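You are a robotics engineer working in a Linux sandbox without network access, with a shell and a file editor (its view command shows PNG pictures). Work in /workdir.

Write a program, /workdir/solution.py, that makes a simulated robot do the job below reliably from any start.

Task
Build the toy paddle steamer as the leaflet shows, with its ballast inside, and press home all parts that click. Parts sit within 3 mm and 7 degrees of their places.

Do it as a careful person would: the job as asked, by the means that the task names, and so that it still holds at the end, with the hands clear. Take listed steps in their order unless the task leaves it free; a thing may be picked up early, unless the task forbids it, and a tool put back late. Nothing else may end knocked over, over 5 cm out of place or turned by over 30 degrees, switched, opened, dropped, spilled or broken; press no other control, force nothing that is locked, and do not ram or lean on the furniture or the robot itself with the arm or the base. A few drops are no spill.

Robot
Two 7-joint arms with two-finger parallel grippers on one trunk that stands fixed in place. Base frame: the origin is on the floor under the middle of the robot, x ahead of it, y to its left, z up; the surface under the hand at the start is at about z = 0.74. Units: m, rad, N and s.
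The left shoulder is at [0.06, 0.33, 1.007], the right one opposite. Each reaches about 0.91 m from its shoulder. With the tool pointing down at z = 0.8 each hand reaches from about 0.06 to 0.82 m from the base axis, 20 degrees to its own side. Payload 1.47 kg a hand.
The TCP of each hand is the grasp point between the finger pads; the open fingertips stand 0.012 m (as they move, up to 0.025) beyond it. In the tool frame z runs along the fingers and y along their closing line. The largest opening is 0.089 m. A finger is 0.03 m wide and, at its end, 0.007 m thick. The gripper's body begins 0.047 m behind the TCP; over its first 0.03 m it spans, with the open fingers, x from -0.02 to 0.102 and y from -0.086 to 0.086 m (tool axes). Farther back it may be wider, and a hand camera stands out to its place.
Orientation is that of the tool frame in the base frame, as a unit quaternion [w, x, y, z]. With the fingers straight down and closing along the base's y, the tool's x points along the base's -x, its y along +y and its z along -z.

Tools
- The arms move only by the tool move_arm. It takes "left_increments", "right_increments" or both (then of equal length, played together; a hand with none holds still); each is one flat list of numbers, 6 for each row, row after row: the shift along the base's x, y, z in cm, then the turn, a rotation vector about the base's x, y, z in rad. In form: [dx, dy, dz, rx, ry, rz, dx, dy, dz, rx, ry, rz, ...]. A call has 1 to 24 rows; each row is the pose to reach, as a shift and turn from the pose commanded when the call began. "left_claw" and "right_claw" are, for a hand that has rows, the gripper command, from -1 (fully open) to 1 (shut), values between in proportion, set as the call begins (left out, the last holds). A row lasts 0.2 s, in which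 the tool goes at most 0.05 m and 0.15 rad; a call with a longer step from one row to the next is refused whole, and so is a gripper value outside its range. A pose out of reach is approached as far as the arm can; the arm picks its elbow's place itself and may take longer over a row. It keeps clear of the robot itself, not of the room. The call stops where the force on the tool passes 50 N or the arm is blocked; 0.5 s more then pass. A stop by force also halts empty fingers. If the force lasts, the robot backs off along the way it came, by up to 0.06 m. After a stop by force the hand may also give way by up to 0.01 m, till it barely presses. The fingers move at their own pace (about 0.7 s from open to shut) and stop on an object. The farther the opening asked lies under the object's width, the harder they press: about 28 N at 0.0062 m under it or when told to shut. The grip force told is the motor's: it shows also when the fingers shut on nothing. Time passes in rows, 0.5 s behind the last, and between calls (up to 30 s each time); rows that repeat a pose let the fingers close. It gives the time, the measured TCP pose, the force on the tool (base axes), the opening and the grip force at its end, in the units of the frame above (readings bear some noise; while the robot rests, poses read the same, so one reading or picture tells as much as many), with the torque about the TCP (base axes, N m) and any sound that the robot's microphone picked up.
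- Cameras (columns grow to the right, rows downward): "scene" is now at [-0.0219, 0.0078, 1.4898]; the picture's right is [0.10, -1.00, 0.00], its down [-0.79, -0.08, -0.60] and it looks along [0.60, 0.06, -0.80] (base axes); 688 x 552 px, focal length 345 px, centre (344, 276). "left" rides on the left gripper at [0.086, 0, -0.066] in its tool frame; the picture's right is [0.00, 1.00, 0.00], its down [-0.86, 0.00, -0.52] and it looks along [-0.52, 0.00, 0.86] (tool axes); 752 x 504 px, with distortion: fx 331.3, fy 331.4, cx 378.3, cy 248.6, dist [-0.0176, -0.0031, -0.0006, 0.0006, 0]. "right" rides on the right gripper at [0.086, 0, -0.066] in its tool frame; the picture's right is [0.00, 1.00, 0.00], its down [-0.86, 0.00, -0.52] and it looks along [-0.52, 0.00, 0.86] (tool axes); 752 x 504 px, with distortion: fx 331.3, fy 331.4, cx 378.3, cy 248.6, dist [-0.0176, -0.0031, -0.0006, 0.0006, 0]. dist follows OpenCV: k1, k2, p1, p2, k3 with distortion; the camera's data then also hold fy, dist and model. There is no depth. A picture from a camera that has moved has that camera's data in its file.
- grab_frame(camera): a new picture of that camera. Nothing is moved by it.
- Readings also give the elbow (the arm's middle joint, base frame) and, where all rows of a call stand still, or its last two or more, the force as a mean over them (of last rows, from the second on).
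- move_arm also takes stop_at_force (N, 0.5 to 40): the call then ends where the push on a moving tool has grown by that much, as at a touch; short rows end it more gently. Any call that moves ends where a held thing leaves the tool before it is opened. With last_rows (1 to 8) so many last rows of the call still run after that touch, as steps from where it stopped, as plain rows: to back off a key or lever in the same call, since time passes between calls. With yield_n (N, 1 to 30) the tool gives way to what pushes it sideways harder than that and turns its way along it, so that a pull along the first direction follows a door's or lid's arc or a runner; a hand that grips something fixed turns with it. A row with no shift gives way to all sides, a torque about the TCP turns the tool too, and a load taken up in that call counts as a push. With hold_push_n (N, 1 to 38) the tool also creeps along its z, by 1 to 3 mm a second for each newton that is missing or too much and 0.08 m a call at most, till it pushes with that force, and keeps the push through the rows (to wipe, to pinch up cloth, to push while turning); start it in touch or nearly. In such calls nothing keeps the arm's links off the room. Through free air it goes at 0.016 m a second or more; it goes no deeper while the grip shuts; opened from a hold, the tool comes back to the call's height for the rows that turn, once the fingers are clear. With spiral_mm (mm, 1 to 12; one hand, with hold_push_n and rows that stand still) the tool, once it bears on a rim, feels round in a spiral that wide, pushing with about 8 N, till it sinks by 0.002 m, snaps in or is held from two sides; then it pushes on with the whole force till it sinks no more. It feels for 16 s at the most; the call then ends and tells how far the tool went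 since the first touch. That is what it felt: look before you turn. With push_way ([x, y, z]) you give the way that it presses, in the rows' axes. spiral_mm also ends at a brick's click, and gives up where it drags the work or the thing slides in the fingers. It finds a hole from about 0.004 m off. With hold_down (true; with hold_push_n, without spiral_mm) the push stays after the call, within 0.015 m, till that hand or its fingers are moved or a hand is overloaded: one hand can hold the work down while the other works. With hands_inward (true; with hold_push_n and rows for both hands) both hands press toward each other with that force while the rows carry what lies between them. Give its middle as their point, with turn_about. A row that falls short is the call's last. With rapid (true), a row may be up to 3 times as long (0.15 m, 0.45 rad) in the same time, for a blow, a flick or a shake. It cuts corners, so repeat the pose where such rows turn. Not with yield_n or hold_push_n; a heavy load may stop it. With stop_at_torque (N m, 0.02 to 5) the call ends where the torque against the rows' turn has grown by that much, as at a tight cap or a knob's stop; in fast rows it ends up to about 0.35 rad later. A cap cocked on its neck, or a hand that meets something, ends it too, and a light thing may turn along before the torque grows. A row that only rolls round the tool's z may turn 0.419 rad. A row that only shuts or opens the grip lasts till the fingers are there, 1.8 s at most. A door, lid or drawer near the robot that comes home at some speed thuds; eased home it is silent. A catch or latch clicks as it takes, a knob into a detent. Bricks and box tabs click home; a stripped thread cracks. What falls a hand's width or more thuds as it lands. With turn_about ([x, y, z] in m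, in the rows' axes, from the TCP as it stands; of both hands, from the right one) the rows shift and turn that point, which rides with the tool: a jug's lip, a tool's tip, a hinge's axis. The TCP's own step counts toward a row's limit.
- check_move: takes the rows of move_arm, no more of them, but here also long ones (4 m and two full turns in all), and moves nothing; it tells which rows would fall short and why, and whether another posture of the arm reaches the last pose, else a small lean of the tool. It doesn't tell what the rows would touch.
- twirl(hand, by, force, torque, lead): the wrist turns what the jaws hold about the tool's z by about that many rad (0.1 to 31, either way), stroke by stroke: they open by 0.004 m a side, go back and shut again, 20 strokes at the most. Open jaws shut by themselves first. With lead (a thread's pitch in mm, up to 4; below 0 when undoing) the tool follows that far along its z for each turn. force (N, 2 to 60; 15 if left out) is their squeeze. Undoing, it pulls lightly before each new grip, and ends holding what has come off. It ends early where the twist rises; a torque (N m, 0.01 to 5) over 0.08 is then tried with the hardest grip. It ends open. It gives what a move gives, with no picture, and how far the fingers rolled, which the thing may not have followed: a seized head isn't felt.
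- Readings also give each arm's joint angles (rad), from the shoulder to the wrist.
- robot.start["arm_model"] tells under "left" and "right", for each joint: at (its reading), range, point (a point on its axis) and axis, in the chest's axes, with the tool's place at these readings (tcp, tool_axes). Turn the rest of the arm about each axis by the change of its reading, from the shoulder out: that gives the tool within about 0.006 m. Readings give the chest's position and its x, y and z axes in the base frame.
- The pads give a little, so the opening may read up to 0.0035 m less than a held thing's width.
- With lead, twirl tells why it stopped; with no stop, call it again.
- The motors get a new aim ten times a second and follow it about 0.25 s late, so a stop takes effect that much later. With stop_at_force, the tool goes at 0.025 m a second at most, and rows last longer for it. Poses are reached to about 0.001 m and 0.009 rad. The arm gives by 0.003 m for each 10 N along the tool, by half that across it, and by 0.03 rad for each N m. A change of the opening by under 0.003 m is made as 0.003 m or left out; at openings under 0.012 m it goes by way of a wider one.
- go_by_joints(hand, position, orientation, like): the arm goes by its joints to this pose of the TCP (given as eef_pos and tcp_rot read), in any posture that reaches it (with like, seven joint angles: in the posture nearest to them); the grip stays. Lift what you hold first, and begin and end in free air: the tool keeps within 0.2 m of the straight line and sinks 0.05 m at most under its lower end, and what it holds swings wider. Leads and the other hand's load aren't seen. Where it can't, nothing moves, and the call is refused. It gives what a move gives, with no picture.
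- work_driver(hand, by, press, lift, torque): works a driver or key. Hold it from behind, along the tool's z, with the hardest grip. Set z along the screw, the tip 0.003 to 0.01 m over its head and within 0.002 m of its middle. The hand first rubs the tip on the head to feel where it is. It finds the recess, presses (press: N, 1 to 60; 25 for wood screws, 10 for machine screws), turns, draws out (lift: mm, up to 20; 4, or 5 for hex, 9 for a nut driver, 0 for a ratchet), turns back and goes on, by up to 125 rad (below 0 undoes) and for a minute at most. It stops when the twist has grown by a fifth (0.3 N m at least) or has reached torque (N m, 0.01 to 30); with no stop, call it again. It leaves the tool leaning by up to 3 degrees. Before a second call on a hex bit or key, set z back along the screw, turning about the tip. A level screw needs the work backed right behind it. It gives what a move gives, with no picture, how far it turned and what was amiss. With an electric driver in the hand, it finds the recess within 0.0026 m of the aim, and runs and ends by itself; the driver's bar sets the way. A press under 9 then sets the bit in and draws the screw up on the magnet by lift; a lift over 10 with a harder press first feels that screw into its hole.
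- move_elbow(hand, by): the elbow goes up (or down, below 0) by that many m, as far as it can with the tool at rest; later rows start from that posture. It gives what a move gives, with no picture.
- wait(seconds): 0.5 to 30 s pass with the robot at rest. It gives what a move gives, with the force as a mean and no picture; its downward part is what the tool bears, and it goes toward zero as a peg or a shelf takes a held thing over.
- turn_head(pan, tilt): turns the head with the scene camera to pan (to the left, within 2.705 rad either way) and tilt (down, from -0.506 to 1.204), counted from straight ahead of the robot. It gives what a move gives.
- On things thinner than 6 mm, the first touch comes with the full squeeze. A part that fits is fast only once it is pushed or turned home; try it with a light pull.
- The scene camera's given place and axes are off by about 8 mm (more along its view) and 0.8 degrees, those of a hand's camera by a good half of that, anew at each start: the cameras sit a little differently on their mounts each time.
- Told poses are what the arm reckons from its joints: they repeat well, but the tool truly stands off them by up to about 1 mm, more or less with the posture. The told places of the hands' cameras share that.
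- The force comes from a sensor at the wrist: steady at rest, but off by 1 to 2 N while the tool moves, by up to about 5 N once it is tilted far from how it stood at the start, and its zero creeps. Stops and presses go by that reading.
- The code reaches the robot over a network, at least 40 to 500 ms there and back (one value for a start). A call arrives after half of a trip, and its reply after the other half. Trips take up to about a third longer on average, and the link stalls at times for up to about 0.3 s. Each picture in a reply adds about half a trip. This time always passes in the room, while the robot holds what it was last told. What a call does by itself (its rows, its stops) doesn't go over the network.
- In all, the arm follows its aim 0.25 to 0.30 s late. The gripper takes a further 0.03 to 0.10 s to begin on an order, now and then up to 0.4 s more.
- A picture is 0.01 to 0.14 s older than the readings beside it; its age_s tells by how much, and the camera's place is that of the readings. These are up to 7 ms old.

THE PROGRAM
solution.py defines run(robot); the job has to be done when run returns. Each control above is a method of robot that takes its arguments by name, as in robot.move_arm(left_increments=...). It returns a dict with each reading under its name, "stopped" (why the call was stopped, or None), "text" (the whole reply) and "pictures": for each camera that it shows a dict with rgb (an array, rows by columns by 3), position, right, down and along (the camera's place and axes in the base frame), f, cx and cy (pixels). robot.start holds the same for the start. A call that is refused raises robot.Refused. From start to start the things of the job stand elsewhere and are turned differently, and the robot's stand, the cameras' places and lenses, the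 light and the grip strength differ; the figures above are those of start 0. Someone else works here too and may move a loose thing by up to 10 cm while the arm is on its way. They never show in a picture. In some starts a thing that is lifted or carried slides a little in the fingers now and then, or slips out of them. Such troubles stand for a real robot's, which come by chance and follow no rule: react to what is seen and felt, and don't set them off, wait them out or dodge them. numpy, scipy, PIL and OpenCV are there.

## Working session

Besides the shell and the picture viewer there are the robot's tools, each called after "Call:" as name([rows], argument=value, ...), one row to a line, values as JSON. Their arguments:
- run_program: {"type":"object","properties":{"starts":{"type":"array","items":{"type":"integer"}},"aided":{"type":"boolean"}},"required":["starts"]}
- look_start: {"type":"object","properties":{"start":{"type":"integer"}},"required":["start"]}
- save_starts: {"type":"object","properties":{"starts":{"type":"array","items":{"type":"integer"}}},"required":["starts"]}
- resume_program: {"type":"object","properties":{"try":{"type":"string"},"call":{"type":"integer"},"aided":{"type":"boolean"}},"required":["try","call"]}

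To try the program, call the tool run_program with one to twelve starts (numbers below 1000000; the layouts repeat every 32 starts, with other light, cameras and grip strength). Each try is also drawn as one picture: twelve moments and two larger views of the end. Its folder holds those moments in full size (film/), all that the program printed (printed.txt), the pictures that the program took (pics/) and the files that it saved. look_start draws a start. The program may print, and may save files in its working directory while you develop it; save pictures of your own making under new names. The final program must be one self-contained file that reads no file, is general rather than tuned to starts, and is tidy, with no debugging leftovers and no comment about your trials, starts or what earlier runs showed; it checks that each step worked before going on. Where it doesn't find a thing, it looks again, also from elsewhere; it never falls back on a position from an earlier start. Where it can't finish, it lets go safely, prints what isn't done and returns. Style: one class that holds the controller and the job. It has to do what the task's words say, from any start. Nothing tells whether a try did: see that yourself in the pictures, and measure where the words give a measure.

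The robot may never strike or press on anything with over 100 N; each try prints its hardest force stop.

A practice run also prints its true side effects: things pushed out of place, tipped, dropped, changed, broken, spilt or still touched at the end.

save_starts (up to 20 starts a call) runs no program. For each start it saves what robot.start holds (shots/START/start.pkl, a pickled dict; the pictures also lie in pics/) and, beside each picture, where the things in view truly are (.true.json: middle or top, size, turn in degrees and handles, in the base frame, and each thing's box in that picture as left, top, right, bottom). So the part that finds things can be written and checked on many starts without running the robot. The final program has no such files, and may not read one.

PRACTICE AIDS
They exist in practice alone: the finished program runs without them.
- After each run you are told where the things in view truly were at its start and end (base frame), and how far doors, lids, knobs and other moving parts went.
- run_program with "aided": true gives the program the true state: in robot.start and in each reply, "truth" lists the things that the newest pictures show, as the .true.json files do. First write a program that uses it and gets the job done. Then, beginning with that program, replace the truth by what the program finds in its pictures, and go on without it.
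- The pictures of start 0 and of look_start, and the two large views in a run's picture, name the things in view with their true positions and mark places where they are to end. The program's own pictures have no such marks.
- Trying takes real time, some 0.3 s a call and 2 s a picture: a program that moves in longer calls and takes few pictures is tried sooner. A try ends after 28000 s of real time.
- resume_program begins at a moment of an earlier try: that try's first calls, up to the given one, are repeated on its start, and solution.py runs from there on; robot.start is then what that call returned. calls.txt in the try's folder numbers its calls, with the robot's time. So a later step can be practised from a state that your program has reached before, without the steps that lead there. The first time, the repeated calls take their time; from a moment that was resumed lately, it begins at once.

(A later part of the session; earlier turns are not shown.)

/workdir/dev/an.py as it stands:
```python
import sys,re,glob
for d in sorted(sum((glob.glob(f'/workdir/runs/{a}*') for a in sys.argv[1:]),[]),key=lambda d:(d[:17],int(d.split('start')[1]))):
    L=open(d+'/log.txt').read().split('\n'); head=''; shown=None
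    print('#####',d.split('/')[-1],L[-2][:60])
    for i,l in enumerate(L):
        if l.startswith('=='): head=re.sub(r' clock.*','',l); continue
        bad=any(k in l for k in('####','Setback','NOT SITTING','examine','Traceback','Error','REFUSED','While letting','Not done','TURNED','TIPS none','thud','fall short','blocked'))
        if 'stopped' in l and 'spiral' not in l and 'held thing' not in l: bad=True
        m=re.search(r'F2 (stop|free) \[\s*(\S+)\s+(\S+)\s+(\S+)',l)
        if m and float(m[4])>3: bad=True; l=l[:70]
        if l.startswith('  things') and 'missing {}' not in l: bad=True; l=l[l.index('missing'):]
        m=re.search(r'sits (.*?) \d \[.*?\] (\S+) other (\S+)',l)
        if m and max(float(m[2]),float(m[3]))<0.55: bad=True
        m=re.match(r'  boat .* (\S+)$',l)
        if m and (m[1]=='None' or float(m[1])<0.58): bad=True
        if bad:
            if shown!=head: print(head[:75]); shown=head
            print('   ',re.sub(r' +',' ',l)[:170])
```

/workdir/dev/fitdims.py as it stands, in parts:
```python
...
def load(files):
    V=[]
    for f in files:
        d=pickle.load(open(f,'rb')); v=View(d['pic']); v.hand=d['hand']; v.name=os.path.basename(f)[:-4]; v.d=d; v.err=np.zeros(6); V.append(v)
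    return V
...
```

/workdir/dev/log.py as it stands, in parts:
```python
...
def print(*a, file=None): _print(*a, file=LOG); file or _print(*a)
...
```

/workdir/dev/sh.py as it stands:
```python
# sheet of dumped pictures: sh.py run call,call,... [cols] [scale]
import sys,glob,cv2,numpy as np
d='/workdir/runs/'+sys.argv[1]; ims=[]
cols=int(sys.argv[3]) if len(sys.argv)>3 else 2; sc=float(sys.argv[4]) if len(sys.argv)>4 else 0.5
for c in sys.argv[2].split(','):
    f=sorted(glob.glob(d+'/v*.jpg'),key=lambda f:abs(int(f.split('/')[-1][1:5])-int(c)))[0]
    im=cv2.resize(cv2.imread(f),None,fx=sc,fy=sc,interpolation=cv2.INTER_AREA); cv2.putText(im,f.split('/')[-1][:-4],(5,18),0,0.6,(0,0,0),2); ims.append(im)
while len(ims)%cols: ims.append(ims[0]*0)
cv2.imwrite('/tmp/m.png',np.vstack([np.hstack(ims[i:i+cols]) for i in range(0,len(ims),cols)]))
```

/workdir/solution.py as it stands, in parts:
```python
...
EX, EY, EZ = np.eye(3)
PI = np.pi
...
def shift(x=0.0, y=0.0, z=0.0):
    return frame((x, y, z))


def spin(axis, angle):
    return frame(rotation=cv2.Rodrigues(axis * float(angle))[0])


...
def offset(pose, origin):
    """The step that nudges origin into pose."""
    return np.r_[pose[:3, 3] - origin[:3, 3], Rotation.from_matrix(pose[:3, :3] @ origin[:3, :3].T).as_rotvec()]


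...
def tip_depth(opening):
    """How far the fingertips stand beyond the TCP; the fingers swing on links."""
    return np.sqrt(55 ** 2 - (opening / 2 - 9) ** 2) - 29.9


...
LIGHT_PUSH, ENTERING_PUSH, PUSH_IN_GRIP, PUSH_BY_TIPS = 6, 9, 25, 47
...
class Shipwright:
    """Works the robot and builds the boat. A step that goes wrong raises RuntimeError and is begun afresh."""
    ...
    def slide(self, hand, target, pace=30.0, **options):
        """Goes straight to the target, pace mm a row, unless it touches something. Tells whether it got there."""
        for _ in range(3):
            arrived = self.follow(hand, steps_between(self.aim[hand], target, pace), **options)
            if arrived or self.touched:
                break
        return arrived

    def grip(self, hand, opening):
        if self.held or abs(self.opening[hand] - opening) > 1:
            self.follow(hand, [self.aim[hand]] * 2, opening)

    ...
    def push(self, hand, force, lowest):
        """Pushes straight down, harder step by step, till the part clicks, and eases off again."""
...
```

Call:
resume_program(try="014_start66", call=194, aided=true)

```text
start 66: the program ran to its end; ended at 488 s after 17 calls; force stops 0; side effects: steamer cabin is still touched; picture: runs/018_start66/film.png
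truly, at the start (base frame, m): toy hull middle [0.595, 0.121, 0.76], turned -70.0 degrees; ballast block middle [0.472, 0.232, 0.748], turned -96.0 degrees; paddle wheel middle [0.526, 0.359, 0.762], turned -65.0 degrees; funnel band middle [0.413, 0.134, 0.747], turned -124.0 degrees; funnel band middle [0.545, -0.048, 0.747], turned 173.0 degrees; toy mast middle [0.551, -0.288, 0.781], turned -125.0 degrees; life ring middle [0.672, -0.155, 0.744], turned 88.0 degrees; main deck middle [0.752, 0.21, 0.753], turned -92.0 degrees; long cabin middle [0.583, 0.529, 0.755], turned 120.0 degrees; sun deck middle [0.454, 0.472, 0.752], turned 79.0 degrees; wheelhouse middle [0.401, -0.169, 0.753], turned 43.0 degrees; wheelhouse roof middle [0.733, -0.138, 0.747], turned -30.0 degrees; toy funnel middle [0.532, -0.126, 0.75], turned -169.0 degrees; toy barrel middle [0.63, -0.103, 0.749], turned 35.0 degrees; toy funnel middle [0.784, 0.055, 0.75], turned 131.0 degrees; toy barrel middle [0.465, -0.194, 0.749], turned 72.0 degrees
truly, at the end (base frame, m): toy hull middle [0.596, 0.121, 0.76], turned -70.0 degrees; paddle wheel middle [0.557, 0.23, 0.77], turned -70.0 degrees; funnel band middle [0.413, 0.134, 0.747], turned -124.0 degrees; funnel band middle [0.545, -0.048, 0.747], turned 173.0 degrees; toy mast middle [0.551, -0.288, 0.781], turned -125.0 degrees; life ring middle [0.672, -0.155, 0.744], turned 88.0 degrees; main deck middle [0.604, 0.098, 0.782], turned -70.0 degrees; long cabin middle [0.46, -0.464, 1.009], turned -18.0 degrees; sun deck middle [0.454, 0.472, 0.752], turned 79.0 degrees; wheelhouse middle [0.401, -0.169, 0.753], turned 43.0 degrees; wheelhouse roof middle [0.733, -0.138, 0.747], turned -30.0 degrees; toy funnel middle [0.532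, -0.126, 0.75], turned -169.0 degrees; toy barrel middle [0.63, -0.103, 0.749], turned 35.0 degrees; toy funnel middle [0.784, 0.055, 0.75], turned 131.0 degrees; toy barrel middle [0.465, -0.194, 0.749], turned 72.0 degrees; mast lamp middle [0.409, 0.182, 0.749], turned -58.0 degrees
True
True
lifted [ 526.  212. 1000.] [ 1.2   0.7  -0.38  1.12  2.99 -0.48  2.97] model [ 0.87  0.4   0.    1.84 -0.63  0.19  0.11] [] open 30.0
same like now [ 526.  212. 1009.] [ 1.19  0.7  -0.37  1.09  2.99 -0.51  2.96] model [ 0.87  0.39  0.    1.83 -0.62  0.19  0.09] [] open 30.0
same like model refused it found no way there; nothing moved
47
row [ 571.  180. 1037.] [ 1.17  0.7  -0.37  1.09  2.72 -0.5   2.61] model [ 0.78  0.37  0.    1.76 -1.03  0.25 -0.14] [] open 30.0
row [ 611.  155. 1077.] [ 1.16  0.7  -0.38  1.08  2.45 -0.49  2.26] model [ 0.73  0.37  0.    1.68 -1.31  0.31 -0.5 ] [] open 30.0
row [ 640.  142. 1127.] [ 1.14  0.7  -0.37  1.06  2.18 -0.48  1.9 ] model [ 0.7   0.37  0.    1.58 -1.51  0.34 -0.94] [] open 30.0
row [ 660.  140. 1181.] [ 1.16  0.71 -0.43  1.07  1.9  -0.44  1.6 ] model [ 0.68  0.39  0.    1.48 -1.71  0.36 -1.37] [] open 30.0
row [ 665.  148. 1235.] [ 1.29  0.74 -0.69  1.14  1.58 -0.33  1.46] model [ 0.68  0.4   0.    1.36 -1.86  0.35 -1.83] [] open 30.0
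row [ 659.  166. 1285.] [ 1.21  0.69 -0.58  1.23  0.9  -0.4   1.47] model [ 0.68  0.43  0.    1.24 -2.04  0.32 -2.27] [] open 30.0
row [ 641.  192. 1328.] [ 1.19  0.69 -0.61  1.21  0.53 -0.43  1.24] model [ 0.7   0.47  0.    1.11 -2.18  0.27 -2.75] [] open 30.0
row [ 612.  222. 1358.] [ 1.17  0.7  -0.65  1.17  0.17 -0.47  1.01] model [ 0.74  0.51  0.    0.98 -2.45  0.22 -3.09] [] open 30.0
row [ 577.  253. 1371.] [ 1.16  0.72 -0.72  1.1  -0.15 -0.52  0.79] model [ 0.83  0.54  0.    0.86 -2.99  0.16  3.13] [] open 30.0
row [ 568.  260. 1375.] [ 1.16  0.73 -0.74  1.08 -0.23 -0.53  0.74] model [ 0.86  0.55  0.    0.84  3.11  0.14 -3.11] [] open 30.0
14
row [ 600.  296. 1230.] [ 0.59  0.69  0.39  1.05 -0.71  0.16  0.48] model [ 0.86  0.64  0.    1.11  0.03  0.09 -0.03] [] open 30.0
row [ 574.  267. 1085.] [ 0.51  0.72  0.59  1.08 -0.54  0.74  0.25] model [ 0.86  0.65  0.    1.11  0.    0.68 -0.  ] [] open 30.0
row [ 526.  212. 1009.] [ 0.51  0.72  0.6   1.09 -0.44  1.14  0.2 ] model [ 0.86  0.65  0.    1.11 -0.    1.09 -0.  ] [] open 30.0
home [ 479. -471. 1030.] [-0.3  -0.13 -0.02  2.    0.    1.27 -0.  ] model [-0.33 -0.13 -0.    2.    0.    1.27 -0.01] [] open 30.0
```

```bash
cd /workdir; python dev/sh.py 014_start76 196,198,217,238 2 0.5; grep -h -A4 "press long cabin" runs/01[1-4]*/log.txt | grep TIPS | cut -c1-200; echo; grep -h -A5 "press wheelhouse" runs/01[1-4]*/log.txt | grep TIPS | cut -c1-200; echo;  grep -h "^== .*press" runs/01[1-4]*/log.txt | sed 's/.*press//' | sort | uniq -c
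```

```text
  push TIPS CLICK 10/1@-1.6 15/1@-1.5 20/3@-1.7 24/4@-1.9 28/3@-3.0 6/1@-2.0
  push TIPS none 10/3@-1.5 14/3@-0.5 15/1@-3.1 21/4@-2.4 23/2@-2.9 27/4@-3.9 2/1@-10.9 4/3@-10.0

  push TIPS CLICK 5/2@0.1 10/3@-0.0 15/5@-0.2 17/1@-0.6 23/5@-0.6 27/4@-1.0 30/6@-1.9 2/1@-0.9 2/1@-0.9
  push TIPS CLICK 4/1@0.8 9/2@0.6 13/4@0.5 16/1@-0.3 20/2@-0.6 25/4@0.2 29/4@-0.9 2/1@-0.0 1/1@-0.1
  push TIPS CLICK 6/3@0.1 10/2@-0.1 13/4@-0.2 18/3@-0.4 21/4@-0.5 26/4@-0.7 29/5@-1.7 2/1@-1.2 2/1@-1.2
  push TIPS none 7/2@-0.5 11/3@-0.6 15/2@-0.6 19/4@-1.3 22/2@-1.2 29/5@-1.1 32/4@-1.1 35/4@-1.2 40/4@-1.3 44/5@-1.4 47/4@-1.5 48/4@-1.5 5/1@-0.0 2/1@0.3 1/1@0.3
  push TIPS none 5/0@-0.4 11/2@-0.6 15/3@-0.7 20/4@-0.8 24/4@-0.8 27/3@-0.8 32/4@-1.0 4/1@-0.4 3/1@-0.2
  push TIPS none 12/2@-1.1 18/4@-1.0 22/5@-1.5 26/5@-1.6 30/5@-1.4 34/6@-1.5 39/7@-1.6 43/8@-1.7 44/5@-2.2 4/2@-1.0 4/2@-0.8
  push TIPS none 15/3@-1.1 18/2@-1.2 22/4@-1.3 27/4@-1.4 31/5@-1.8 38/5@-1.3 39/5@-2.2 43/5@-2.3 46/4@-2.6 3/1@-0.8 6/0@-0.8
  push TIPS CLICK 4/2@-0.2 9/4@-0.4 14/4@-0.5 18/5@-0.6 22/5@-0.7 26/5@-0.8 31/6@-1.1 34/6@-1.9 2/3@-1.1
  push TIPS CLICK 7/3@-0.1 12/5@-0.3 16/3@-0.0 20/4@-0.6 25/5@-0.8 30/5@-1.0 32/4@-1.9 2/1@-0.7 2/1@-0.7
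  push TIPS CLICK 5/2@0.2 10/2@0.1 15/4@-0.1 18/2@-0.2 24/5@-1.4 3/0@-1.0
  push TIPS none 4/1@-0.2 9/1@-0.3 13/4@-0.5 17/4@-1.1 3/1@0.3 2/0@0.1
  push TIPS CLICK 4/1@0.5 9/2@0.3 13/3@0.1 17/3@-0.1 21/5@-0.1 26/4@-0.3 29/4@-0.5 32/5@-1.4 2/1@-0.8 2/1@-0.8
  push TIPS CLICK 6/0@-0.1 12/2@-0.3 16/2@-0.5 20/2@-0.6 24/2@-1.1 27/3@-2.2 4/2@-1.2 4/1@-1.2
  push TIPS CLICK 6/1@-0.2 10/2@-0.3 14/4@-0.4 18/4@-0.6 22/4@-0.7 27/5@-0.9 30/3@-1.1 34/6@-1.8 2/1@-0.8 2/1@-0.8
  push TIPS CLICK 6/2@-0.3 9/2@-0.4 13/2@-0.5 18/4@-0.5 21/6@-0.7 25/3@-0.8 29/5@-1.0 31/4@-1.8 2/2@-0.8 2/2@-1.0

     15  long cabin
      5  main deck
      1  mast lamp
      9  roof
      9  sun deck
     15  wheelhouse
```

View /tmp/m.png

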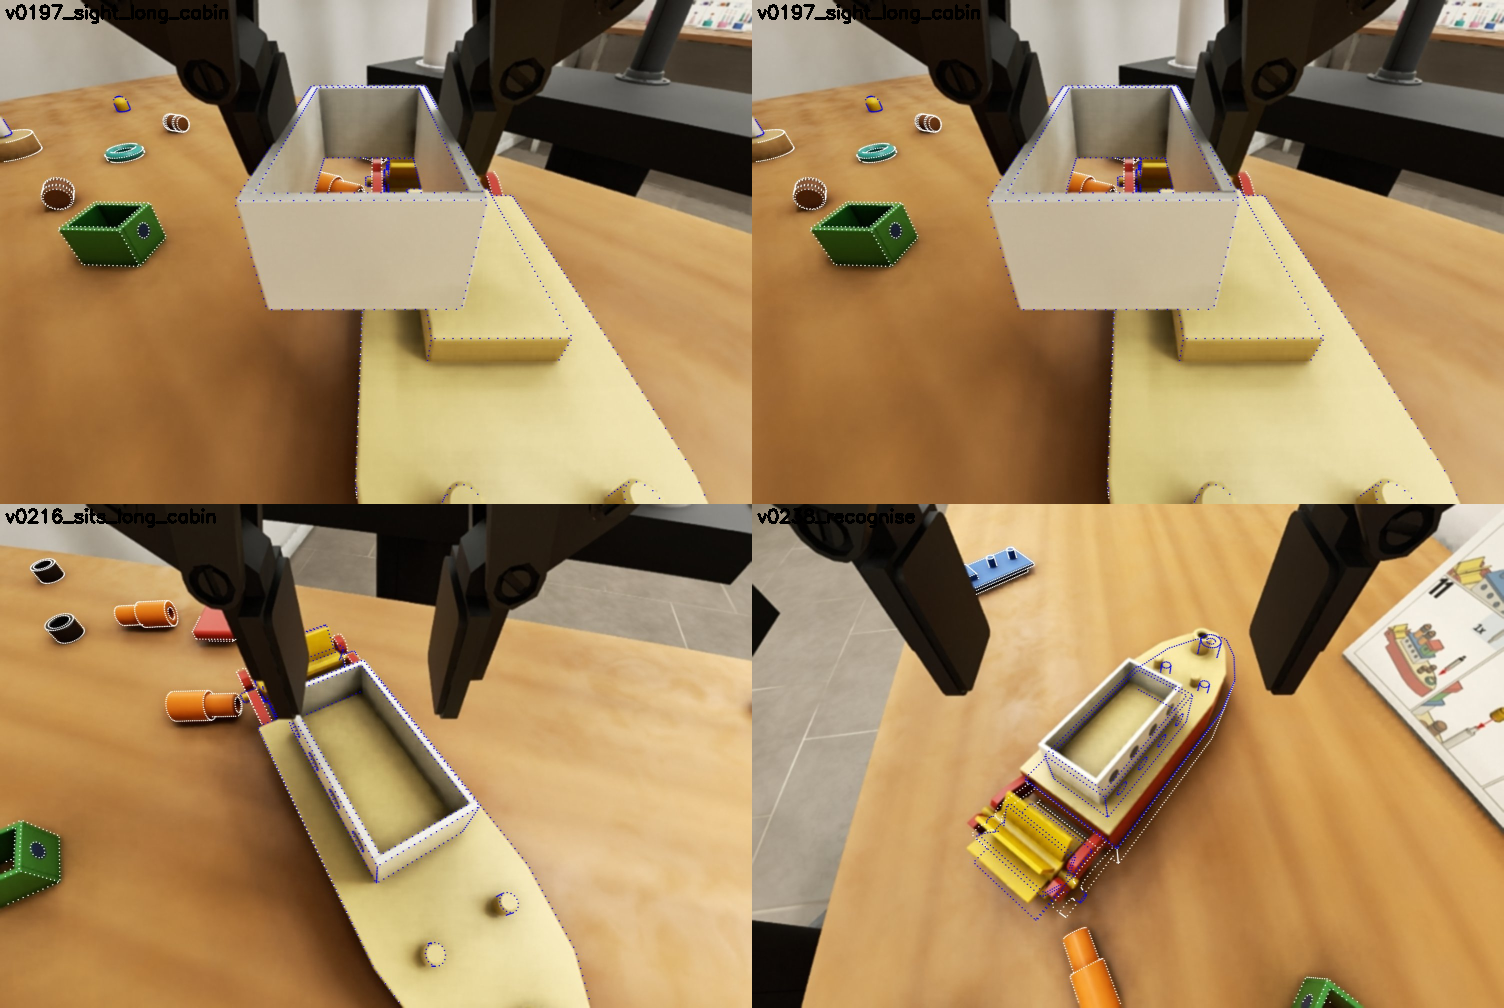

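```bash
cd /workdir; python - <<'E'
import glob,re
for kind in ['long cabin','main deck','sun deck','roof','mast lamp']:
    print('##',kind)
    for f in sorted(glob.glob('runs/01[0-4]*/log.txt')):
        head=''
        for l in open(f):
            if l.startswith('=='): head=l
            if 'TIPS' in l and 'press '+kind in head: print(f.split('/')[1],l.strip()[10:190])
E
```

```text
## long cabin
011_start0 CLICK 5/2@-0.3 11/4@-0.5 14/3@-0.3 19/5@-0.6 24/4@-0.7 28/6@-1.0 33/7@-2.2 2/1@-0.7 2/1@-0.7
011_start4 CLICK 4/1@-0.4 9/2@-0.7 13/4@-0.9 15/2@-0.6 22/5@-0.8 25/4@-1.0 28/4@-2.0 2/1@-1.4 1/1@-1.2
011_start5 CLICK 8/3@-1.3 14/4@-1.6 18/4@-0.7 21/4@-2.1 24/3@-2.5 25/2@-4.5 3/1@-2.8 6/1@-2.7
011_start8 CLICK 4/1@-0.1 9/3@-0.3 12/4@-0.2 16/2@0.1 19/4@-0.4 24/4@-0.7 27/4@-0.8 30/3@-1.1 33/4@-2.5 1/0@-0.8 3/1@-0.9
011_start9 CLICK 4/1@-0.4 9/2@-0.7 13/4@-1.0 18/4@-0.5 21/4@-1.4 24/4@-1.7 27/3@-2.3 32/4@-3.7 2/1@-1.9 3/1@-1.8
013_start10 CLICK 6/0@-0.6 11/3@-0.9 14/1@-1.5 18/3@-1.5 24/4@-1.5 27/4@-2.6 1/1@-1.3 2/1@-1.2
013_start14 CLICK 5/1@-1.4 11/2@-1.6 18/6@-1.1 18/2@-1.6 23/3@-2.0 28/4@-2.3 27/2@-5.3 6/1@-2.2 2/1@-2.3 6/1@-2.7
013_start32 CLICK 5/2@-0.5 11/3@-0.8 16/6@-0.2 19/4@-0.7 25/4@-1.1 28/4@-2.0 2/1@-1.5 1/0@-1.3
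013_start37 CLICK 6/1@-0.7 10/2@-0.9 14/2@-1.9 19/4@-1.5 24/6@-2.0 27/3@-3.2 30/5@-2.9 3/1@-2.1 3/2@-2.0
013_start9 CLICK 6/2@-0.5 9/2@-0.7 14/4@-1.0 18/4@-0.9 21/4@-1.1 24/4@-1.3 30/6@-2.3 2/1@-1.5 3/2@-1.4
014_start108 CLICK 6/2@-0.4 11/3@-0.6 10/2@-2.7 3/1@-0.4 7/0@-0.7 12/2@-0.2 16/4@-1.8 21/4@-1.1 25/4@-1.4 26/4@-4.6 2/1@-1.8 4/1@-2.2 7/1@-2.6
014_start73 CLICK 4/0@-0.2 10/4@-0.6 13/3@-0.8 13/2@-1.9 20/5@-1.4 24/6@-1.8 27/4@-1.7 1/1@-1.2 2/1@-1.2
014_start74 CLICK 10/1@-1.6 15/1@-1.5 20/3@-1.7 24/4@-1.9 28/3@-3.0 6/1@-2.0
014_start76 none 10/3@-1.5 14/3@-0.5 15/1@-3.1 21/4@-2.4 23/2@-2.9 27/4@-3.9 2/1@-10.9 4/3@-10.0
014_start76 CLICK 6/2@-1.1 10/2@-1.2 16/5@-0.3 17/2@-1.5 23/4@-1.7 26/4@-2.0 29/5@-5.1 2/2@-0.8 9/1@-2.8 1/1@-2.0
## main deck
011_start11 CLICK 14/3@-0.7 18/3@-0.8 22/6@-0.8 26/4@-0.9 31/9@-1.8 2/1@-1.6 1/1@-1.6
011_start3 CLICK 4/1@-0.8 10/4@-0.8 14/4@-0.9 20/4@-1.0 24/4@-1.0 28/6@-1.2 30/5@-2.1 2/0@-1.6 0/1@-1.6
013_start37 CLICK 5/2@-0.3 10/2@-0.4 14/4@-0.5 20/4@-0.6 24/5@-0.8 29/5@-0.9 34/9@-1.7 1/0@-1.3
014_start106 CLICK 6/1@-0.3 12/2@-0.4 16/3@-0.5 22/4@-0.8 26/5@-0.9 29/3@-1.7 2/2@-1.5
014_start74 CLICK 7/3@-0.9 12/4@-1.0 16/4@-1.0 22/5@-1.1 25/4@-1.2 29/4@-2.0 1/0@-1.7
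## sun deck
010_start6 CLICK 6/2@0.6 11/3@0.5 16/5@0.3 21/5@-0.0 23/4@-1.3 3/1@-0.7
010_start7 CLICK 5/3@0.2 8/1@0.1 12/4@0.0 16/4@-0.1 19/2@-0.1 23/4@-0.2 25/2@-1.4 2/1@-0.9
011_start1 CLICK 5/0@0.3 12/3@0.1 16/3@0.0 22/4@-0.1 27/4@-0.3 33/7@-1.4 3/1@-0.8 3/2@-0.6
011_start3 CLICK 4/2@-0.2 10/4@-0.3 14/4@-0.4 19/5@-0.3 22/4@-0.6 26/5@-1.1 31/7@-1.5 2/1@-1.0
011_start9 CLICK 4/1@0.8 9/1@0.7 13/2@0.6 18/4@0.6 22/4@0.4 25/4@0.1 28/5@-1.3 2/1@-0.3
013_start37 CLICK 7/4@0.1 11/4@-0.0 15/4@-0.0 20/4@-0.1 24/5@-0.4 27/5@-1.5 3/1@-1.2
013_start9 CLICK 4/1@0.4 9/1@0.2 13/4@0.2 18/3@0.1 21/3@0.1 24/4@-0.2 29/5@-1.1 2/2@-0.8
014_start106 CLICK 7/1@-0.4 12/4@-0.5 16/3@-0.6 22/4@-0.7 25/4@-0.7 29/4@-1.1 33/5@-1.7 3/1@-1.3 2/1@-1.2
014_start108 CLICK 5/1@-0.0 10/2@-0.1 14/2@-0.6 20/4@-0.8 23/3@-0.9 27/3@-1.2 29/4@-1.6 2/1@-1.3 1/0@-1.2
014_start73 CLICK 6/1@-0.1 10/1@-0.2 14/4@-0.2 19/3@-0.3 23/4@-0.4 24/3@-1.7 2/1@-1.1 2/1@-1.1
014_start74 CLICK 5/2@-0.1 11/2@-0.2 15/4@-0.3 21/4@-0.5 24/4@-0.7 28/3@-1.0 32/4@-1.7 3/1@-1.2 1/0@-1.2
## roof
010_start6 CLICK 6/1@-0.1 10/2@-0.2 15/4@-0.3 21/5@-0.2 24/4@-0.3 28/4@-0.4 33/6@-1.7 2/1@-1.0
011_start0 CLICK 4/1@0.1 10/3@-0.1 15/5@-0.2 20/4@-0.3 24/5@-0.2 27/4@-0.3 31/5@-1.3 2/1@-0.7
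011_start5 CLICK 5/1@0.0 10/4@-0.1 13/4@-0.2 17/1@-0.3 21/3@-0.4 26/4@-0.6 30/5@-0.8 33/6@-1.6 3/1@-1.2
011_start9 none 6/1@-0.8 11/1@-0.9 15/1@-0.9 21/4@-1.1 23/2@-1.1 28/3@-1.2 32/3@-1.2 37/3@-1.3 40/2@-1.3 45/3@-1.4 45/2@-1.4 48/3@-1.4 4/1@-0.6 4/1@-0.6
011_start9 none 6/1@-1.0 11/2@-1.1 14/2@-1.4 20/5@-1.4 23/3@-1.5 28/4@-1.5 32/3@-1.5 36/4@-1.6 40/4@-1.6 44/4@-1.7 46/2@-1.7 5/1@-0.9 5/1@-0.9
011_start9 none 5/1@-1.0 11/2@-1.0 14/2@-1.0 20/3@-1.1 23/3@-1.1 28/4@-1.2 32/3@-1.2 35/2@-1.3 40/3@-1.3 43/4@-1.4 47/3@-1.4 49/2@-1.4 4/1@-0.7
011_start9 none 8/1@-1.3 14/4@-1.3 18/3@-1.4 21/3@-1.4 26/4@-1.4 30/4@-1.4 34/2@-1.5 38/4@-1.5 42/5@-1.6 45/4@-1.6 5/1@-0.7 4/0@-0.7
013_start13 CLICK 4/0@0.4 9/1@0.3 13/2@0.2 18/4@0.1 21/2@0.0 25/2@-0.1 29/4@-1.0 2/0@-0.6
013_start14 CLICK 7/2@-0.7 11/1@-0.8 16/4@-0.8 21/5@-1.0 25/6@-1.1 28/4@-1.2 33/5@-2.1 4/1@-1.6
013_start32 CLICK 5/1@-0.1 11/3@-0.3 16/5@-0.3 21/4@-0.4 25/4@-0.6 28/3@-0.8 32/4@-1.4 1/0@-0.9
## mast lamp
011_start0 CLICK 14/1@-0.8 17/1@-0.9 21/1@-1.7 10/1@-1.4
```

```bash
cd /workdir; python dev/an.py 014 | cut -c1-200 | sed -n '150,330p'
```

```text
    #### harness drops wheel [545.5 254.7 815.2]
    Setback: the wheel has slipped out of the fingers.
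     examine wheel at [527. 303. 762.] found 0.68 at [526. 303. 762.] rest (0, 0) perched False
== [149] deck -> main deck left cost 3.2 w40 tilt 0/0 at [752. 210.]
    #### harness drops deck [636.1 111.4 808.2]
    Setback: the deck has slipped out of the fingers.
     boat [0. 0. 0. 0. 0. 0.] 0.38
     boat [0. 0. 0. 0. 0. 0.] 0.39
     boat [0. 0. 0. 0. 0. 0.] 0.45
     boat [0. 0. 0. 0. 0. 0.] 0.44
     boat [-0.2 -0.1 0.3 0.2 -0. -0.1] 0.45
     boat [-0.6 -1. 0.3 0.2 -0. -0.1] 0.45
     examine deck at [632. 120. 784.] found 0.80 at [636. 111. 753.] rest (0, 0) perched False
    Setback: the deck cannot be gripped where it lies.
     boat [0. 0. 0. 0. 0. 0.] 0.39
     boat [0. 0. 0. 0. 0. 0.] 0.39
     boat [0. 0. 0. 0. 0. 0.] 0.43
     boat [0. 0. 0. 0. 0. 0.] 0.43
     boat [0. 0. 0. 0. 0. 0.] 0.44
     boat [0. 0. 0. 0. 0. 0.] 0.44
    Setback: the boat is not to be seen.
     boat [0. 0. 0. 0. 0. 0.] 0.38
     boat [0. 0. 0. 0. 0. 0.] 0.38
     boat [0. 0. 0. 0. 0. 0.] 0.44
     boat [0. 0. 0. 0. 0. 0.] 0.44
     boat [-0.4 -0.1 0.2 0.3 -0. -0.1] 0.47
     boat [-0.5 -0.9 0.2 0.2 -0. -0.2] 0.47
     examine deck at [632. 120. 784.] found 0.80 at [636. 111. 753.] rest (0, 0) perched False
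    Setback: the deck cannot be gripped where it lies.
     boat [0. 0. 0. 0. 0. 0.] 0.38
     boat [0. 0. 0. 0. 0. 0.] 0.38
     boat [0. 0. 0. 0. 0. 0.] 0.44
     boat [0. 0. 0. 0. 0. 0.] 0.43
     boat [-0.1 0. 0.1 0.3 0. -0. ] 0.47
     boat [-0.5 -0.8 0.1 0.3 0. -0.1] 0.48
     examine deck at [632. 120. 784.] found 0.79 at [636. 111. 753.] rest (0, 0) perched False
    Setback: the deck cannot be gripped where it lies.
     boat [0. 0. 0. 0. 0. 0.] 0.38
     boat [0. 0. 0. 0. 0. 0.] 0.38
     boat [0. 0. 0. 0. 0. 0.] 0.43
     boat [0. 0. 0. 0. 0. 0.] 0.43
     boat [ 0.6 -0.6 0.3 0.2 -0. 0.2] 0.46
     boat [-0.7 -1. 0.2 0.2 -0. -0.2] 0.46
     examine deck at [632. 120. 784.] found 0.81 at [636. 111. 753.] rest (0, 0) perched False
    Setback: the deck cannot be gripped where it lies.
    Not done: the main deck is not fitted; the long cabin is not fitted; the sun deck is not fitted; the aft funnel is not fitted; the fore funnel is not fitted; the aft band
##### 014_start105 end 646 1397.2 1964 done 17 fast 10
== [120] cabin -> long cabin left cost 1.6 w47.2 tilt 0/0 at [542. 466.]
    #### harness drops cabin [554.6 168.3 802.6]
    Setback: the cabin has slipped out of the fingers.
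     examine cabin at [558. 175. 755.] found 0.93 at [557. 175. 755.] rest (0, 0) perched False
== [394] barrel -> (90, 0) right cost 5.9 w18 tilt 0/0 at [ 539. -479.]
    #### harness drops barrel [ 469. -155.3 779.8]
    Setback: the barrel has slipped out of the fingers.
     examine barrel at [ 448. -114. 749.] found 0.81 at [ 448. -114. 749.] rest (90, 0) perched False
== [423] barrel -> starboard barrel left cost 4.4 w18 tilt 10/80 at [ 448. 
    #### harness drops barrel [ 535.7 -124.6 801.7]
    Setback: the barrel has slipped out of the fingers.
     examine barrel at [ 536. -149. 749.] found 0.84 at [ 536. -149. 749.] rest (90, 0) perched False
== [585] lamp -> mast lamp right cost 1.2 w16 tilt 0/0 at [ 501. -376.]
    #### harness drops lamp [ 532. -315.7 801.9]
    Setback: the lamp has slipped out of the fingers.
     examine lamp at [ 533. -315. 749.] found 0.85 at [ 533. -316. 749.] rest (0, 0) perched False
##### 014_start106 end 1067 2250.5 2667 done 17 fast 10
== [47] ballast -> ballast left cost 2.3 w50 tilt 0/0 at [398. 166.]
    #### harness drops ballast [573.2 184.5 779.8]
    Setback: the ballast has slipped out of the fingers.
     examine ballast at [349. 335. 772.] None
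     examine ballast at [350. 51. 772.] None
     examine ballast at [575. 183. 760.] found 0.74 at [578. 184. 759.] rest (11, 120) perched True
    Setback: the ballast cannot be gripped where it lies.
     examine ballast at [362. 331. 784.] found 0.46 at [333. 309. 818.] rest (0, 0) perched True
== [120] ballast -> (0, 0) left cost 3.8 w50 tilt 2/0 at [333. 309.]
    Setback: the ballast is not where it was.
     examine ballast at [619. 499. 784.] found 0.58 at [617. 508. 748.] rest (0, 0) perched False
    Setback: the ballast cannot be gripped where it lies.
     examine ballast at [571. 175. 760.] found 0.73 at [578. 184. 760.] rest (10, 122) perched True
== [182] ballast -> (0, 0) right cost 10.1 w50 tilt 30/60 at [470. 100.]
    Setback: the ballast is not where it was.
     examine ballast at [471. 100. 748.] found 0.72 at [471. 99. 748.] rest (0, 0) perched False
== [230] wheel -> paddle wheel left cost 1.4 w27.6 tilt 20/25 at [389. 362.
    #### harness drops wheel [500.1 280.6 813.8]
    Setback: the wheel has slipped out of the fingers.
     examine wheel at [572. 302. 762.] found 0.71 at [572. 302. 762.] rest (0, 0) perched False
== [259] wheel -> paddle wheel left cost 1.4 w27.6 tilt 20/25 at [572. 302.
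    #### harness drops wheel [641.2 205.2 824. ]
    Setback: the wheel has slipped out of the fingers.
     examine wheel at [633. 162. 772.] found 0.75 at [634. 162. 772.] rest (0, -11) perched True
== [322] deck -> main deck left cost 2.5 w40 tilt 0/0 at [645. 497.]
    #### harness drops deck [560. 126.5 809.2]
    Setback: the deck has slipped out of the fingers.
     examine deck at [564. 118. 748.] found 0.84 at [558. 109. 770.] rest (0, -32) perched True
== [351] deck -> (0, 0) left cost 7.6 w40 tilt 32/0 at [558. 109.]
    #### harness drops deck [603.1 211.7 825.3]
    Setback: the deck has slipped out of the fingers.
     examine deck at [599. 236. 748.] found 0.83 at [599. 245. 771.] rest (0, 35) perched True
== [434] cabin -> long cabin left cost 2.0 w47.2 tilt 20/20 at [506. 325.]
    #### harness drops cabin [586.5 177.6 824.6]
     boat [0. 0. 0. 0. 0. 0.] 0.06
    Setback: the boat is not where it was.
     boat [0. 0. 0. 0. 0. 0.] 0.05
     examine cabin at [508. 322. 755.] found 0.94 at [508. 322. 755.] rest (0, 0) perched False
== [474] cabin -> long cabin left cost 2.0 w47.2 tilt 20/20 at [508. 322.]
    #### harness drops cabin [614.6 153.2 822.7]
    Setback: the cabin has slipped out of the fingers.
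     examine cabin at [613. 150. 820.] found 0.97 at [602. 142. 800.] rest (1, -20) perched True
== [585] funnel -> aft funnel left cost 3.3 w21.1 tilt 20/70 at [ 399. -278
    #### harness drops funnel [570. 39. 839.3]
    Setback: the funnel has slipped out of the fingers.
     examine funnel at [566. -22. 750.] found 0.89 at [565. -21. 750.] rest (90, 0) perched False
== [722] wheelhouse -> wheelhouse left cost 1.2 w36 tilt 0/0 at [ 498. -189
    #### harness drops wheelhouse [547.8 17.1 818. ]
    Setback: the wheelhouse has slipped out of the fingers.
     examine wheelhouse at [650. -23. 758.] found 0.83 at [649. -23. 758.] rest (0, 90) perched False
== [816] roof -> roof left cost 2.2 w42 tilt 0/0 at [527.  30.]
    #### harness drops roof [568. 127.4 836.7]
    Setback: the roof has slipped out of the fingers.
     examine roof at [569. 133. 748.] found 0.85 at [569. 132. 748.] rest (0, 0) perched False
== [861] roof -> roof left cost 2.1 w42 tilt 0/0 at [425. 100.]
    #### harness drops roof [489.2 126.1 805.3]
    Setback: the roof has slipped out of the fingers.
     examine roof at [486. 146. 748.] found 0.90 at [486. 146. 748.] rest (0, 0) perched False
##### 014_start108 end 404 984.0 1257 done 7 fast 4
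== [180] sun deck -> sun deck left cost 1.8 w54 tilt 10/10 at [507. 386.]
     boat [ 6.3 -5.4 -0.7 0.1 -0. -0.4] 0.46
== [222] funnel -> aft funnel right cost 3.3 w21.1 tilt 10/80 at [ 513. -16
    #### harness drops funnel [547. -72.3 803.6]
    Setback: the funnel has slipped out of the fingers.
     examine funnel at [584. -27. 750.] found 0.80 at [584. -27. 750.] rest (90, 0) perched False
     examine funnel at [879. -55. 750.] found 0.90 at [878. -54. 750.] rest (90, 0) perched False
== [261] funnel -> (90, 0) right cost 8.0 w21.1 tilt 16/16 at [584. -27.]
    #### harness drops funnel [ 598.1 -136.6 782.2]
    Setback: the funnel has slipped out of the fingers.
     examine funnel at [ 602. -132. 750.] found 0.87 at [ 602. -132. 750.] rest (90, 0) perched False
== [291] funnel -> aft funnel left cost 3.3 w21.1 tilt 20/70 at [ 602. -132
    Setback: the funnel cannot be gripped where it lies.
     examine funnel at [878. -54. 750.] found 0.87 at [878. -54. 750.] rest (90, 0) perched False
    Setback: the funnel cannot be gripped where it lies.
     examine funnel at [878. -54. 750.] found 0.89 at [878. -54. 750.] rest (90, 0) perched False
    Setback: the funnel cannot be gripped where it lies.
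     examine funnel at [878. -54. 750.] found 0.84 at [877. -54. 750.] rest (90, 0) perched False
    Setback: the funnel cannot be gripped where it lies.
     examine funnel at [877. -54. 750.] found 0.86 at [878. -54. 750.] rest (90, 0) perched False
    Setback: the funnel cannot be gripped where it lies.
     examine funnel at [878. -54. 750.] found 0.89 at [878. -54. 750.] rest (90, 0) perched False
    Setback: the funnel cannot be gripped where it lies.
    Not done: the fore funnel is not fitted; the aft band is not fitted; the fore band is not fitted; the wheelhouse is not fitted; the roof is not fitted; the life ring is n
```

```bash
cd /workdir; cat > dev/x_press.py <<'E'
import sys,pickle,numpy as np,glob
d=pickle.load(open('/workdir/runs/014_start76/v0216_sits_long_cabin.pkl','rb'))
P=[p for k,p in d['things'] if k=='cabin'][0]
src=''.join(open(f).read() for f in sorted(glob.glob('/workdir/src/*.py')))
src+=f'''
np.set_printoptions(suppress=True, linewidth=220, precision=1)
def run(robot):
    S = Shipwright(robot); hand = "left"; P = np.array({P.tolist()})
    x, y, opening, turn = {sys.argv[1]}
    tips = shift(x, y, 30 + tip_depth(opening)) @ spin(EX, PI)
    poses = [P @ tips @ spin(EZ, a) for a in (turn, -turn, PI + turn, PI - turn)]
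    target = min(poses, key=lambda p: norm(p - S.tool[hand]))
    S.slide(hand, shift(z=35) @ target); S.grip(hand, opening); S.slide(hand, shift(z=8) @ target)
    S.slide(hand, shift(z=-2) @ target, 1.2, stop_at_force=4)
    f = S.follow
    def g(*a, **k):
        r = f(*a, **k); print(offset(S.tool[hand], target) * (1, 1, 1, 57, 57, 57), S.force[hand], np.array(S.reply["left_ft_torque"]) * 1000, round(S.opening[hand], 1), S.reply.get("heard"), S.reply["stopped"]); return r
    S.follow = g
    S.push(hand, PUSH_BY_TIPS, target[2, 3] - 3)
'''
open('/workdir/solution.py','w').write(src)
E
python dev/x_press.py "0,22,18,PI/2"
```

```text
(no output)
```

Call:
resume_program(try="014_start76", call=216, aided=true)

```text
start 76: the program ran to its end; ended at 497 s after 19 calls; force stops 0; side effects: steamer cabin is still touched; picture: runs/019_start76/film.png
truly, at the start (base frame, m): toy hull middle [0.653, 0.06, 0.76], turned -15.0 degrees; ballast block middle [0.613, 0.235, 0.748], turned -119.0 degrees; paddle wheel middle [0.508, 0.193, 0.762], turned -77.0 degrees; funnel band middle [0.544, -0.232, 0.747], turned 141.0 degrees; funnel band middle [0.468, -0.323, 0.747], turned -27.0 degrees; toy mast middle [0.76, -0.377, 0.781], turned -94.0 degrees; life ring middle [0.68, -0.278, 0.744], turned 76.0 degrees; main deck middle [0.804, 0.328, 0.753], turned -42.0 degrees; long cabin middle [0.606, 0.388, 0.755], turned -90.0 degrees; sun deck middle [0.507, 0.386, 0.752], turned -147.0 degrees; wheelhouse middle [0.725, -0.106, 0.753], turned 42.0 degrees; wheelhouse roof middle [0.505, -0.096, 0.747], turned -77.0 degrees; toy funnel middle [0.595, -0.059, 0.75], turned 107.0 degrees; toy barrel middle [0.613, -0.32, 0.749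], turned -68.0 degrees; toy funnel middle [0.513, -0.167, 0.75], turned -72.0 degrees; toy barrel middle [0.742, -0.209, 0.749], turned -101.0 degrees
truly, at the end (base frame, m): toy hull middle [0.653, 0.088, 0.76], turned 45.0 degrees; paddle wheel middle [0.57, 0.006, 0.77], turned -135.0 degrees; funnel band middle [0.544, -0.232, 0.747], turned 141.0 degrees; funnel band middle [0.468, -0.323, 0.747], turned -27.0 degrees; toy mast middle [0.76, -0.377, 0.781], turned -94.0 degrees; life ring middle [0.68, -0.278, 0.744], turned 76.0 degrees; main deck middle [0.67, 0.105, 0.782], turned 45.0 degrees; long cabin middle [0.637, 0.072, 0.795], turned -135.0 degrees; sun deck middle [0.507, 0.386, 0.752], turned -147.0 degrees; wheelhouse middle [0.725, -0.106, 0.753], turned 42.0 degrees; wheelhouse roof middle [0.505, -0.096, 0.747], turned -77.0 degrees; toy funnel middle [0.595, -0.059, 0.75], turned 107.0 degrees; toy barrel middle [0.613, -0.32, 0.749], turned -68.0 degrees; toy funnel middle [0.513, -0.167, 0.75], turned -72.0 degrees; toy barrel middle [0.742, -0.209, 0.749], turned -101.0 degrees; mast lamp middle [0.633, -0.468, 0.749], turned 51.0 degrees
[ 0.3 -0.3 -0.1 -0.1 -0.2 -0.3] [-0.6 -0.3  4.1] [90. 40.  0.] 18.0 None None
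[ 0.8 -0.7 -0.2 -0.2 -0.3 -0.3] [-4.3  0.8 10.4] [110. 130.  10.] 18.0 None None
[ 0.7 -0.8 -0.4 -0.2 -0.5 -0.3] [-3.8  1.3 13.7] [100.  90.  20.] 18.0 None None
[ 0.7 -0.8 -0.5 -0.3 -0.8 -0.1] [-3.5  1.1 17.1] [ 60. 100.  20.] 18.0 None None
[-0.  -0.2 -1.1 -0.3 -0.8 -0.1] [-4.4  2.1 21. ] [ 70. 100. -60.] 18.4 None None
[-0.  -0.1 -1.5 -0.5 -0.9 -0.1] [-4.1  1.8 24.4] [ 40. 170.  20.] 18.4 None None
[-0.  -0.2 -1.6 -0.6 -1.1 -0.1] [-4.6  1.7 29.8] [-10. 160.  50.] 18.8 None None
[ 0.1 -0.5 -2.  -0.9 -1.5 -0.1] [-3.3  1.  31.6] [-30. 130.  10.] 18.0 None None
[ 0.1 -0.5 -2.3 -0.9 -1.5 -0.1] [-5.3  1.  37.6] [10. 60. 30.] 16.4 None None
[-0.1 -0.7 -2.4 -0.9 -1.9 -0. ] [-4.3  1.5 40.9] [20. 40. 20.] 16.4 None None
[-0.1 -0.7 -2.5 -1.  -2.1 -0. ] [-4.6  1.2 44.6] [40. 30. 50.] 16.8 None None
[-0.4 -0.8 -2.5 -1.2 -2.6 -0. ] [-2.  -0.1 46.2] [ 50. -30.  50.] 16.8 None None
[ 1.2 -1.1 -0.1 -1.3 -2.8 -0. ] [-0.9 -0.2  5. ] [70. 60. 10.] 14.8 None stopped in row 2 (left hand): the arm was blocked; the commanded pose is now the measured one
[ 1.6 -0.7  0.2 -1.3 -2.8 -0. ] [-0.1  0.1  1.2] [ 80. -20.  20.] 17.6 None stopped in row 1 (left hand): the held thing left the tool; the commanded pose is now the measured one
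[ 1.6 -0.8  0.2 -1.3 -2.8 -0. ] [0.4 0.3 1.2] [ 50. -30.  10.] 17.6 None None
```

```bash
cd /workdir; python dev/x_press.py "0,0,44,0.52"
```

```text
(no output)
```

Call:
resume_program(try="014_start76", call=216, aided=true)

```text
start 76: the program ran to its end; ended at 490 s after 13 calls; force stops 0; side effects: steamer cabin is still touched; picture: runs/020_start76/film.png
truly, at the start (base frame, m): toy hull middle [0.653, 0.06, 0.76], turned -15.0 degrees; ballast block middle [0.613, 0.235, 0.748], turned -119.0 degrees; paddle wheel middle [0.508, 0.193, 0.762], turned -77.0 degrees; funnel band middle [0.544, -0.232, 0.747], turned 141.0 degrees; funnel band middle [0.468, -0.323, 0.747], turned -27.0 degrees; toy mast middle [0.76, -0.377, 0.781], turned -94.0 degrees; life ring middle [0.68, -0.278, 0.744], turned 76.0 degrees; main deck middle [0.804, 0.328, 0.753], turned -42.0 degrees; long cabin middle [0.606, 0.388, 0.755], turned -90.0 degrees; sun deck middle [0.507, 0.386, 0.752], turned -147.0 degrees; wheelhouse middle [0.725, -0.106, 0.753], turned 42.0 degrees; wheelhouse roof middle [0.505, -0.096, 0.747], turned -77.0 degrees; toy funnel middle [0.595, -0.059, 0.75], turned 107.0 degrees; toy barrel middle [0.613, -0.32, 0.749], turned -68.0 degrees; toy funnel middle [0.513, -0.167, 0.75], turned -72.0 degrees; toy barrel middle [0.742, -0.209, 0.749], turned -101.0 degrees
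truly, at the end (base frame, m): toy hull middle [0.653, 0.087, 0.76], turned 45.0 degrees; paddle wheel middle [0.57, 0.005, 0.77], turned -135.0 degrees; funnel band middle [0.544, -0.232, 0.747], turned 141.0 degrees; funnel band middle [0.468, -0.323, 0.747], turned -27.0 degrees; toy mast middle [0.76, -0.377, 0.781], turned -94.0 degrees; life ring middle [0.68, -0.278, 0.744], turned 76.0 degrees; main deck middle [0.67, 0.104, 0.782], turned 45.0 degrees; long cabin middle [0.637, 0.072, 0.794], turned -135.0 degrees; sun deck middle [0.507, 0.386, 0.752], turned -147.0 degrees; wheelhouse middle [0.725, -0.106, 0.753], turned 42.0 degrees; wheelhouse roof middle [0.505, -0.096, 0.747], turned -77.0 degrees; toy funnel middle [0.595, -0.059, 0.75], turned 107.0 degrees; toy barrel middle [0.613, -0.32, 0.749], turned -68.0 degrees; toy funnel middle [0.513, -0.167, 0.75], turned -72.0 degrees; toy barrel middle [0.742, -0.209, 0.749], turned -101.0 degrees; mast lamp middle [0.633, -0.468, 0.749], turned 51.0 degrees
[ 0.6 -0.4 -0.4  0.1 -0.6  0.1] [-2.6  0.5 11.5] [140.  70.  10.] 44.8 None None
[ 1.7 -0.4 -0.   0.2 -0.4  0.1] [-3.4  1.2 16.9] [280. 150.  30.] 41.2 None None
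[ 1.7 -0.2 -0.2 -0.  -0.6  0.1] [-4.1  1.2 20.1] [260.  90.  50.] 41.6 None None
[ 1.7 -0.1 -0.5  0.  -0.9  0.1] [-4.6  1.8 24.9] [300. 160.  60.] 42.0 None None
[ 1.9  0.2 -0.7 -0.2 -1.1  0.1] [-4.5  1.7 28.8] [230. 140.  80.] 42.8 None None
[ 1.   0.5 -2.  -0.4 -1.5  0.1] [-4.4  1.4 29.7] [230. 160.  10.] 43.2 snap None
[ 1.4  0.2 -0.9 -0.3 -1.7  0.1] [ 0.  -1.3  1.2] [ 90. -30.  10.] 44.0 None stopped in row 3 (left hand): the held thing left the tool; the commanded pose is now the measured one
[ 1.3  0.6 -1.2 -0.3 -1.7  0.2] [-0.8 -1.1  3. ] [ 60. -10.  30.] 44.0 None None
```

```bash
cd /workdir; python dev/x_press.py "0,0,56,0.8"
```

```text
(no output)
```

Call:
resume_program(try="014_start76", call=216, aided=true)

```text
start 76: the program ran to its end; ended at 492 s after 13 calls; force stops 0; side effects: steamer cabin is still touched; picture: runs/021_start76/film.png
truly, at the start (base frame, m): toy hull middle [0.653, 0.06, 0.76], turned -15.0 degrees; ballast block middle [0.613, 0.235, 0.748], turned -119.0 degrees; paddle wheel middle [0.508, 0.193, 0.762], turned -77.0 degrees; funnel band middle [0.544, -0.232, 0.747], turned 141.0 degrees; funnel band middle [0.468, -0.323, 0.747], turned -27.0 degrees; toy mast middle [0.76, -0.377, 0.781], turned -94.0 degrees; life ring middle [0.68, -0.278, 0.744], turned 76.0 degrees; main deck middle [0.804, 0.328, 0.753], turned -42.0 degrees; long cabin middle [0.606, 0.388, 0.755], turned -90.0 degrees; sun deck middle [0.507, 0.386, 0.752], turned -147.0 degrees; wheelhouse middle [0.725, -0.106, 0.753], turned 42.0 degrees; wheelhouse roof middle [0.505, -0.096, 0.747], turned -77.0 degrees; toy funnel middle [0.595, -0.059, 0.75], turned 107.0 degrees; toy barrel middle [0.613, -0.32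, 0.749], turned -68.0 degrees; toy funnel middle [0.513, -0.167, 0.75], turned -72.0 degrees; toy barrel middle [0.742, -0.209, 0.749], turned -101.0 degrees
truly, at the end (base frame, m): toy hull middle [0.653, 0.085, 0.76], turned 44.0 degrees; paddle wheel middle [0.569, 0.005, 0.77], turned -135.0 degrees; funnel band middle [0.544, -0.232, 0.747], turned 141.0 degrees; funnel band middle [0.468, -0.323, 0.747], turned -27.0 degrees; toy mast middle [0.76, -0.377, 0.781], turned -94.0 degrees; life ring middle [0.68, -0.278, 0.744], turned 76.0 degrees; main deck middle [0.67, 0.102, 0.782], turned 44.0 degrees; long cabin middle [0.637, 0.07, 0.795], turned -136.0 degrees; sun deck middle [0.507, 0.386, 0.752], turned -147.0 degrees; wheelhouse middle [0.725, -0.106, 0.753], turned 42.0 degrees; wheelhouse roof middle [0.505, -0.096, 0.747], turned -77.0 degrees; toy funnel middle [0.595, -0.059, 0.75], turned 107.0 degrees; toy barrel middle [0.613, -0.32, 0.749], turned -68.0 degrees; toy funnel middle [0.513, -0.167, 0.75], turned -72.0 degrees; toy barrel middle [0.742, -0.209, 0.749], turned -101.0 degrees; mast lamp middle [0.633, -0.468, 0.749], turned 51.0 degrees
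[ 1.9  0.2  0.1 -0.1 -0.4 -0. ] [-1.3  0.6 10.8] [220.   0.  10.] 52.8 None None
[ 2.3  0.7 -0.7 -0.1 -0.8  0.1] [-1.7  1.3 15.6] [190. -40.  10.] 54.0 None None
[ 2.4  0.6 -0.9 -0.1 -0.8  0.1] [-2.7  1.6 18.7] [240.  50.  40.] 54.4 None None
[ 2.2  0.3 -4.2 -0.4 -1.2 -0. ] [-2.1  1.4 21.7] [110.  40. -80.] 63.2 None None
[ 3.  -0.7  0.6 -0.2 -1.7 -0.1] [ 0.1 -0.5  0.3] [50.  0. 10.] 52.4 None stopped in row 2 (left hand): the held thing left the tool; the commanded pose is now the measured one
[ 3.2 -0.5 -0.6 -0.4 -1.3 -0.1] [-1.3 -0.4  7.8] [90. 10. 10.] 56.8 None None
[ 3.5  1.1 -1.4 -0.3 -1.6  0.1] [-0.3  0.5 11.7] [120. -10.  20.] 57.6 None None
```

```bash
cd /workdir; python dev/x_press.py "0,0,34,0.55"
```

```text
(no output)
```

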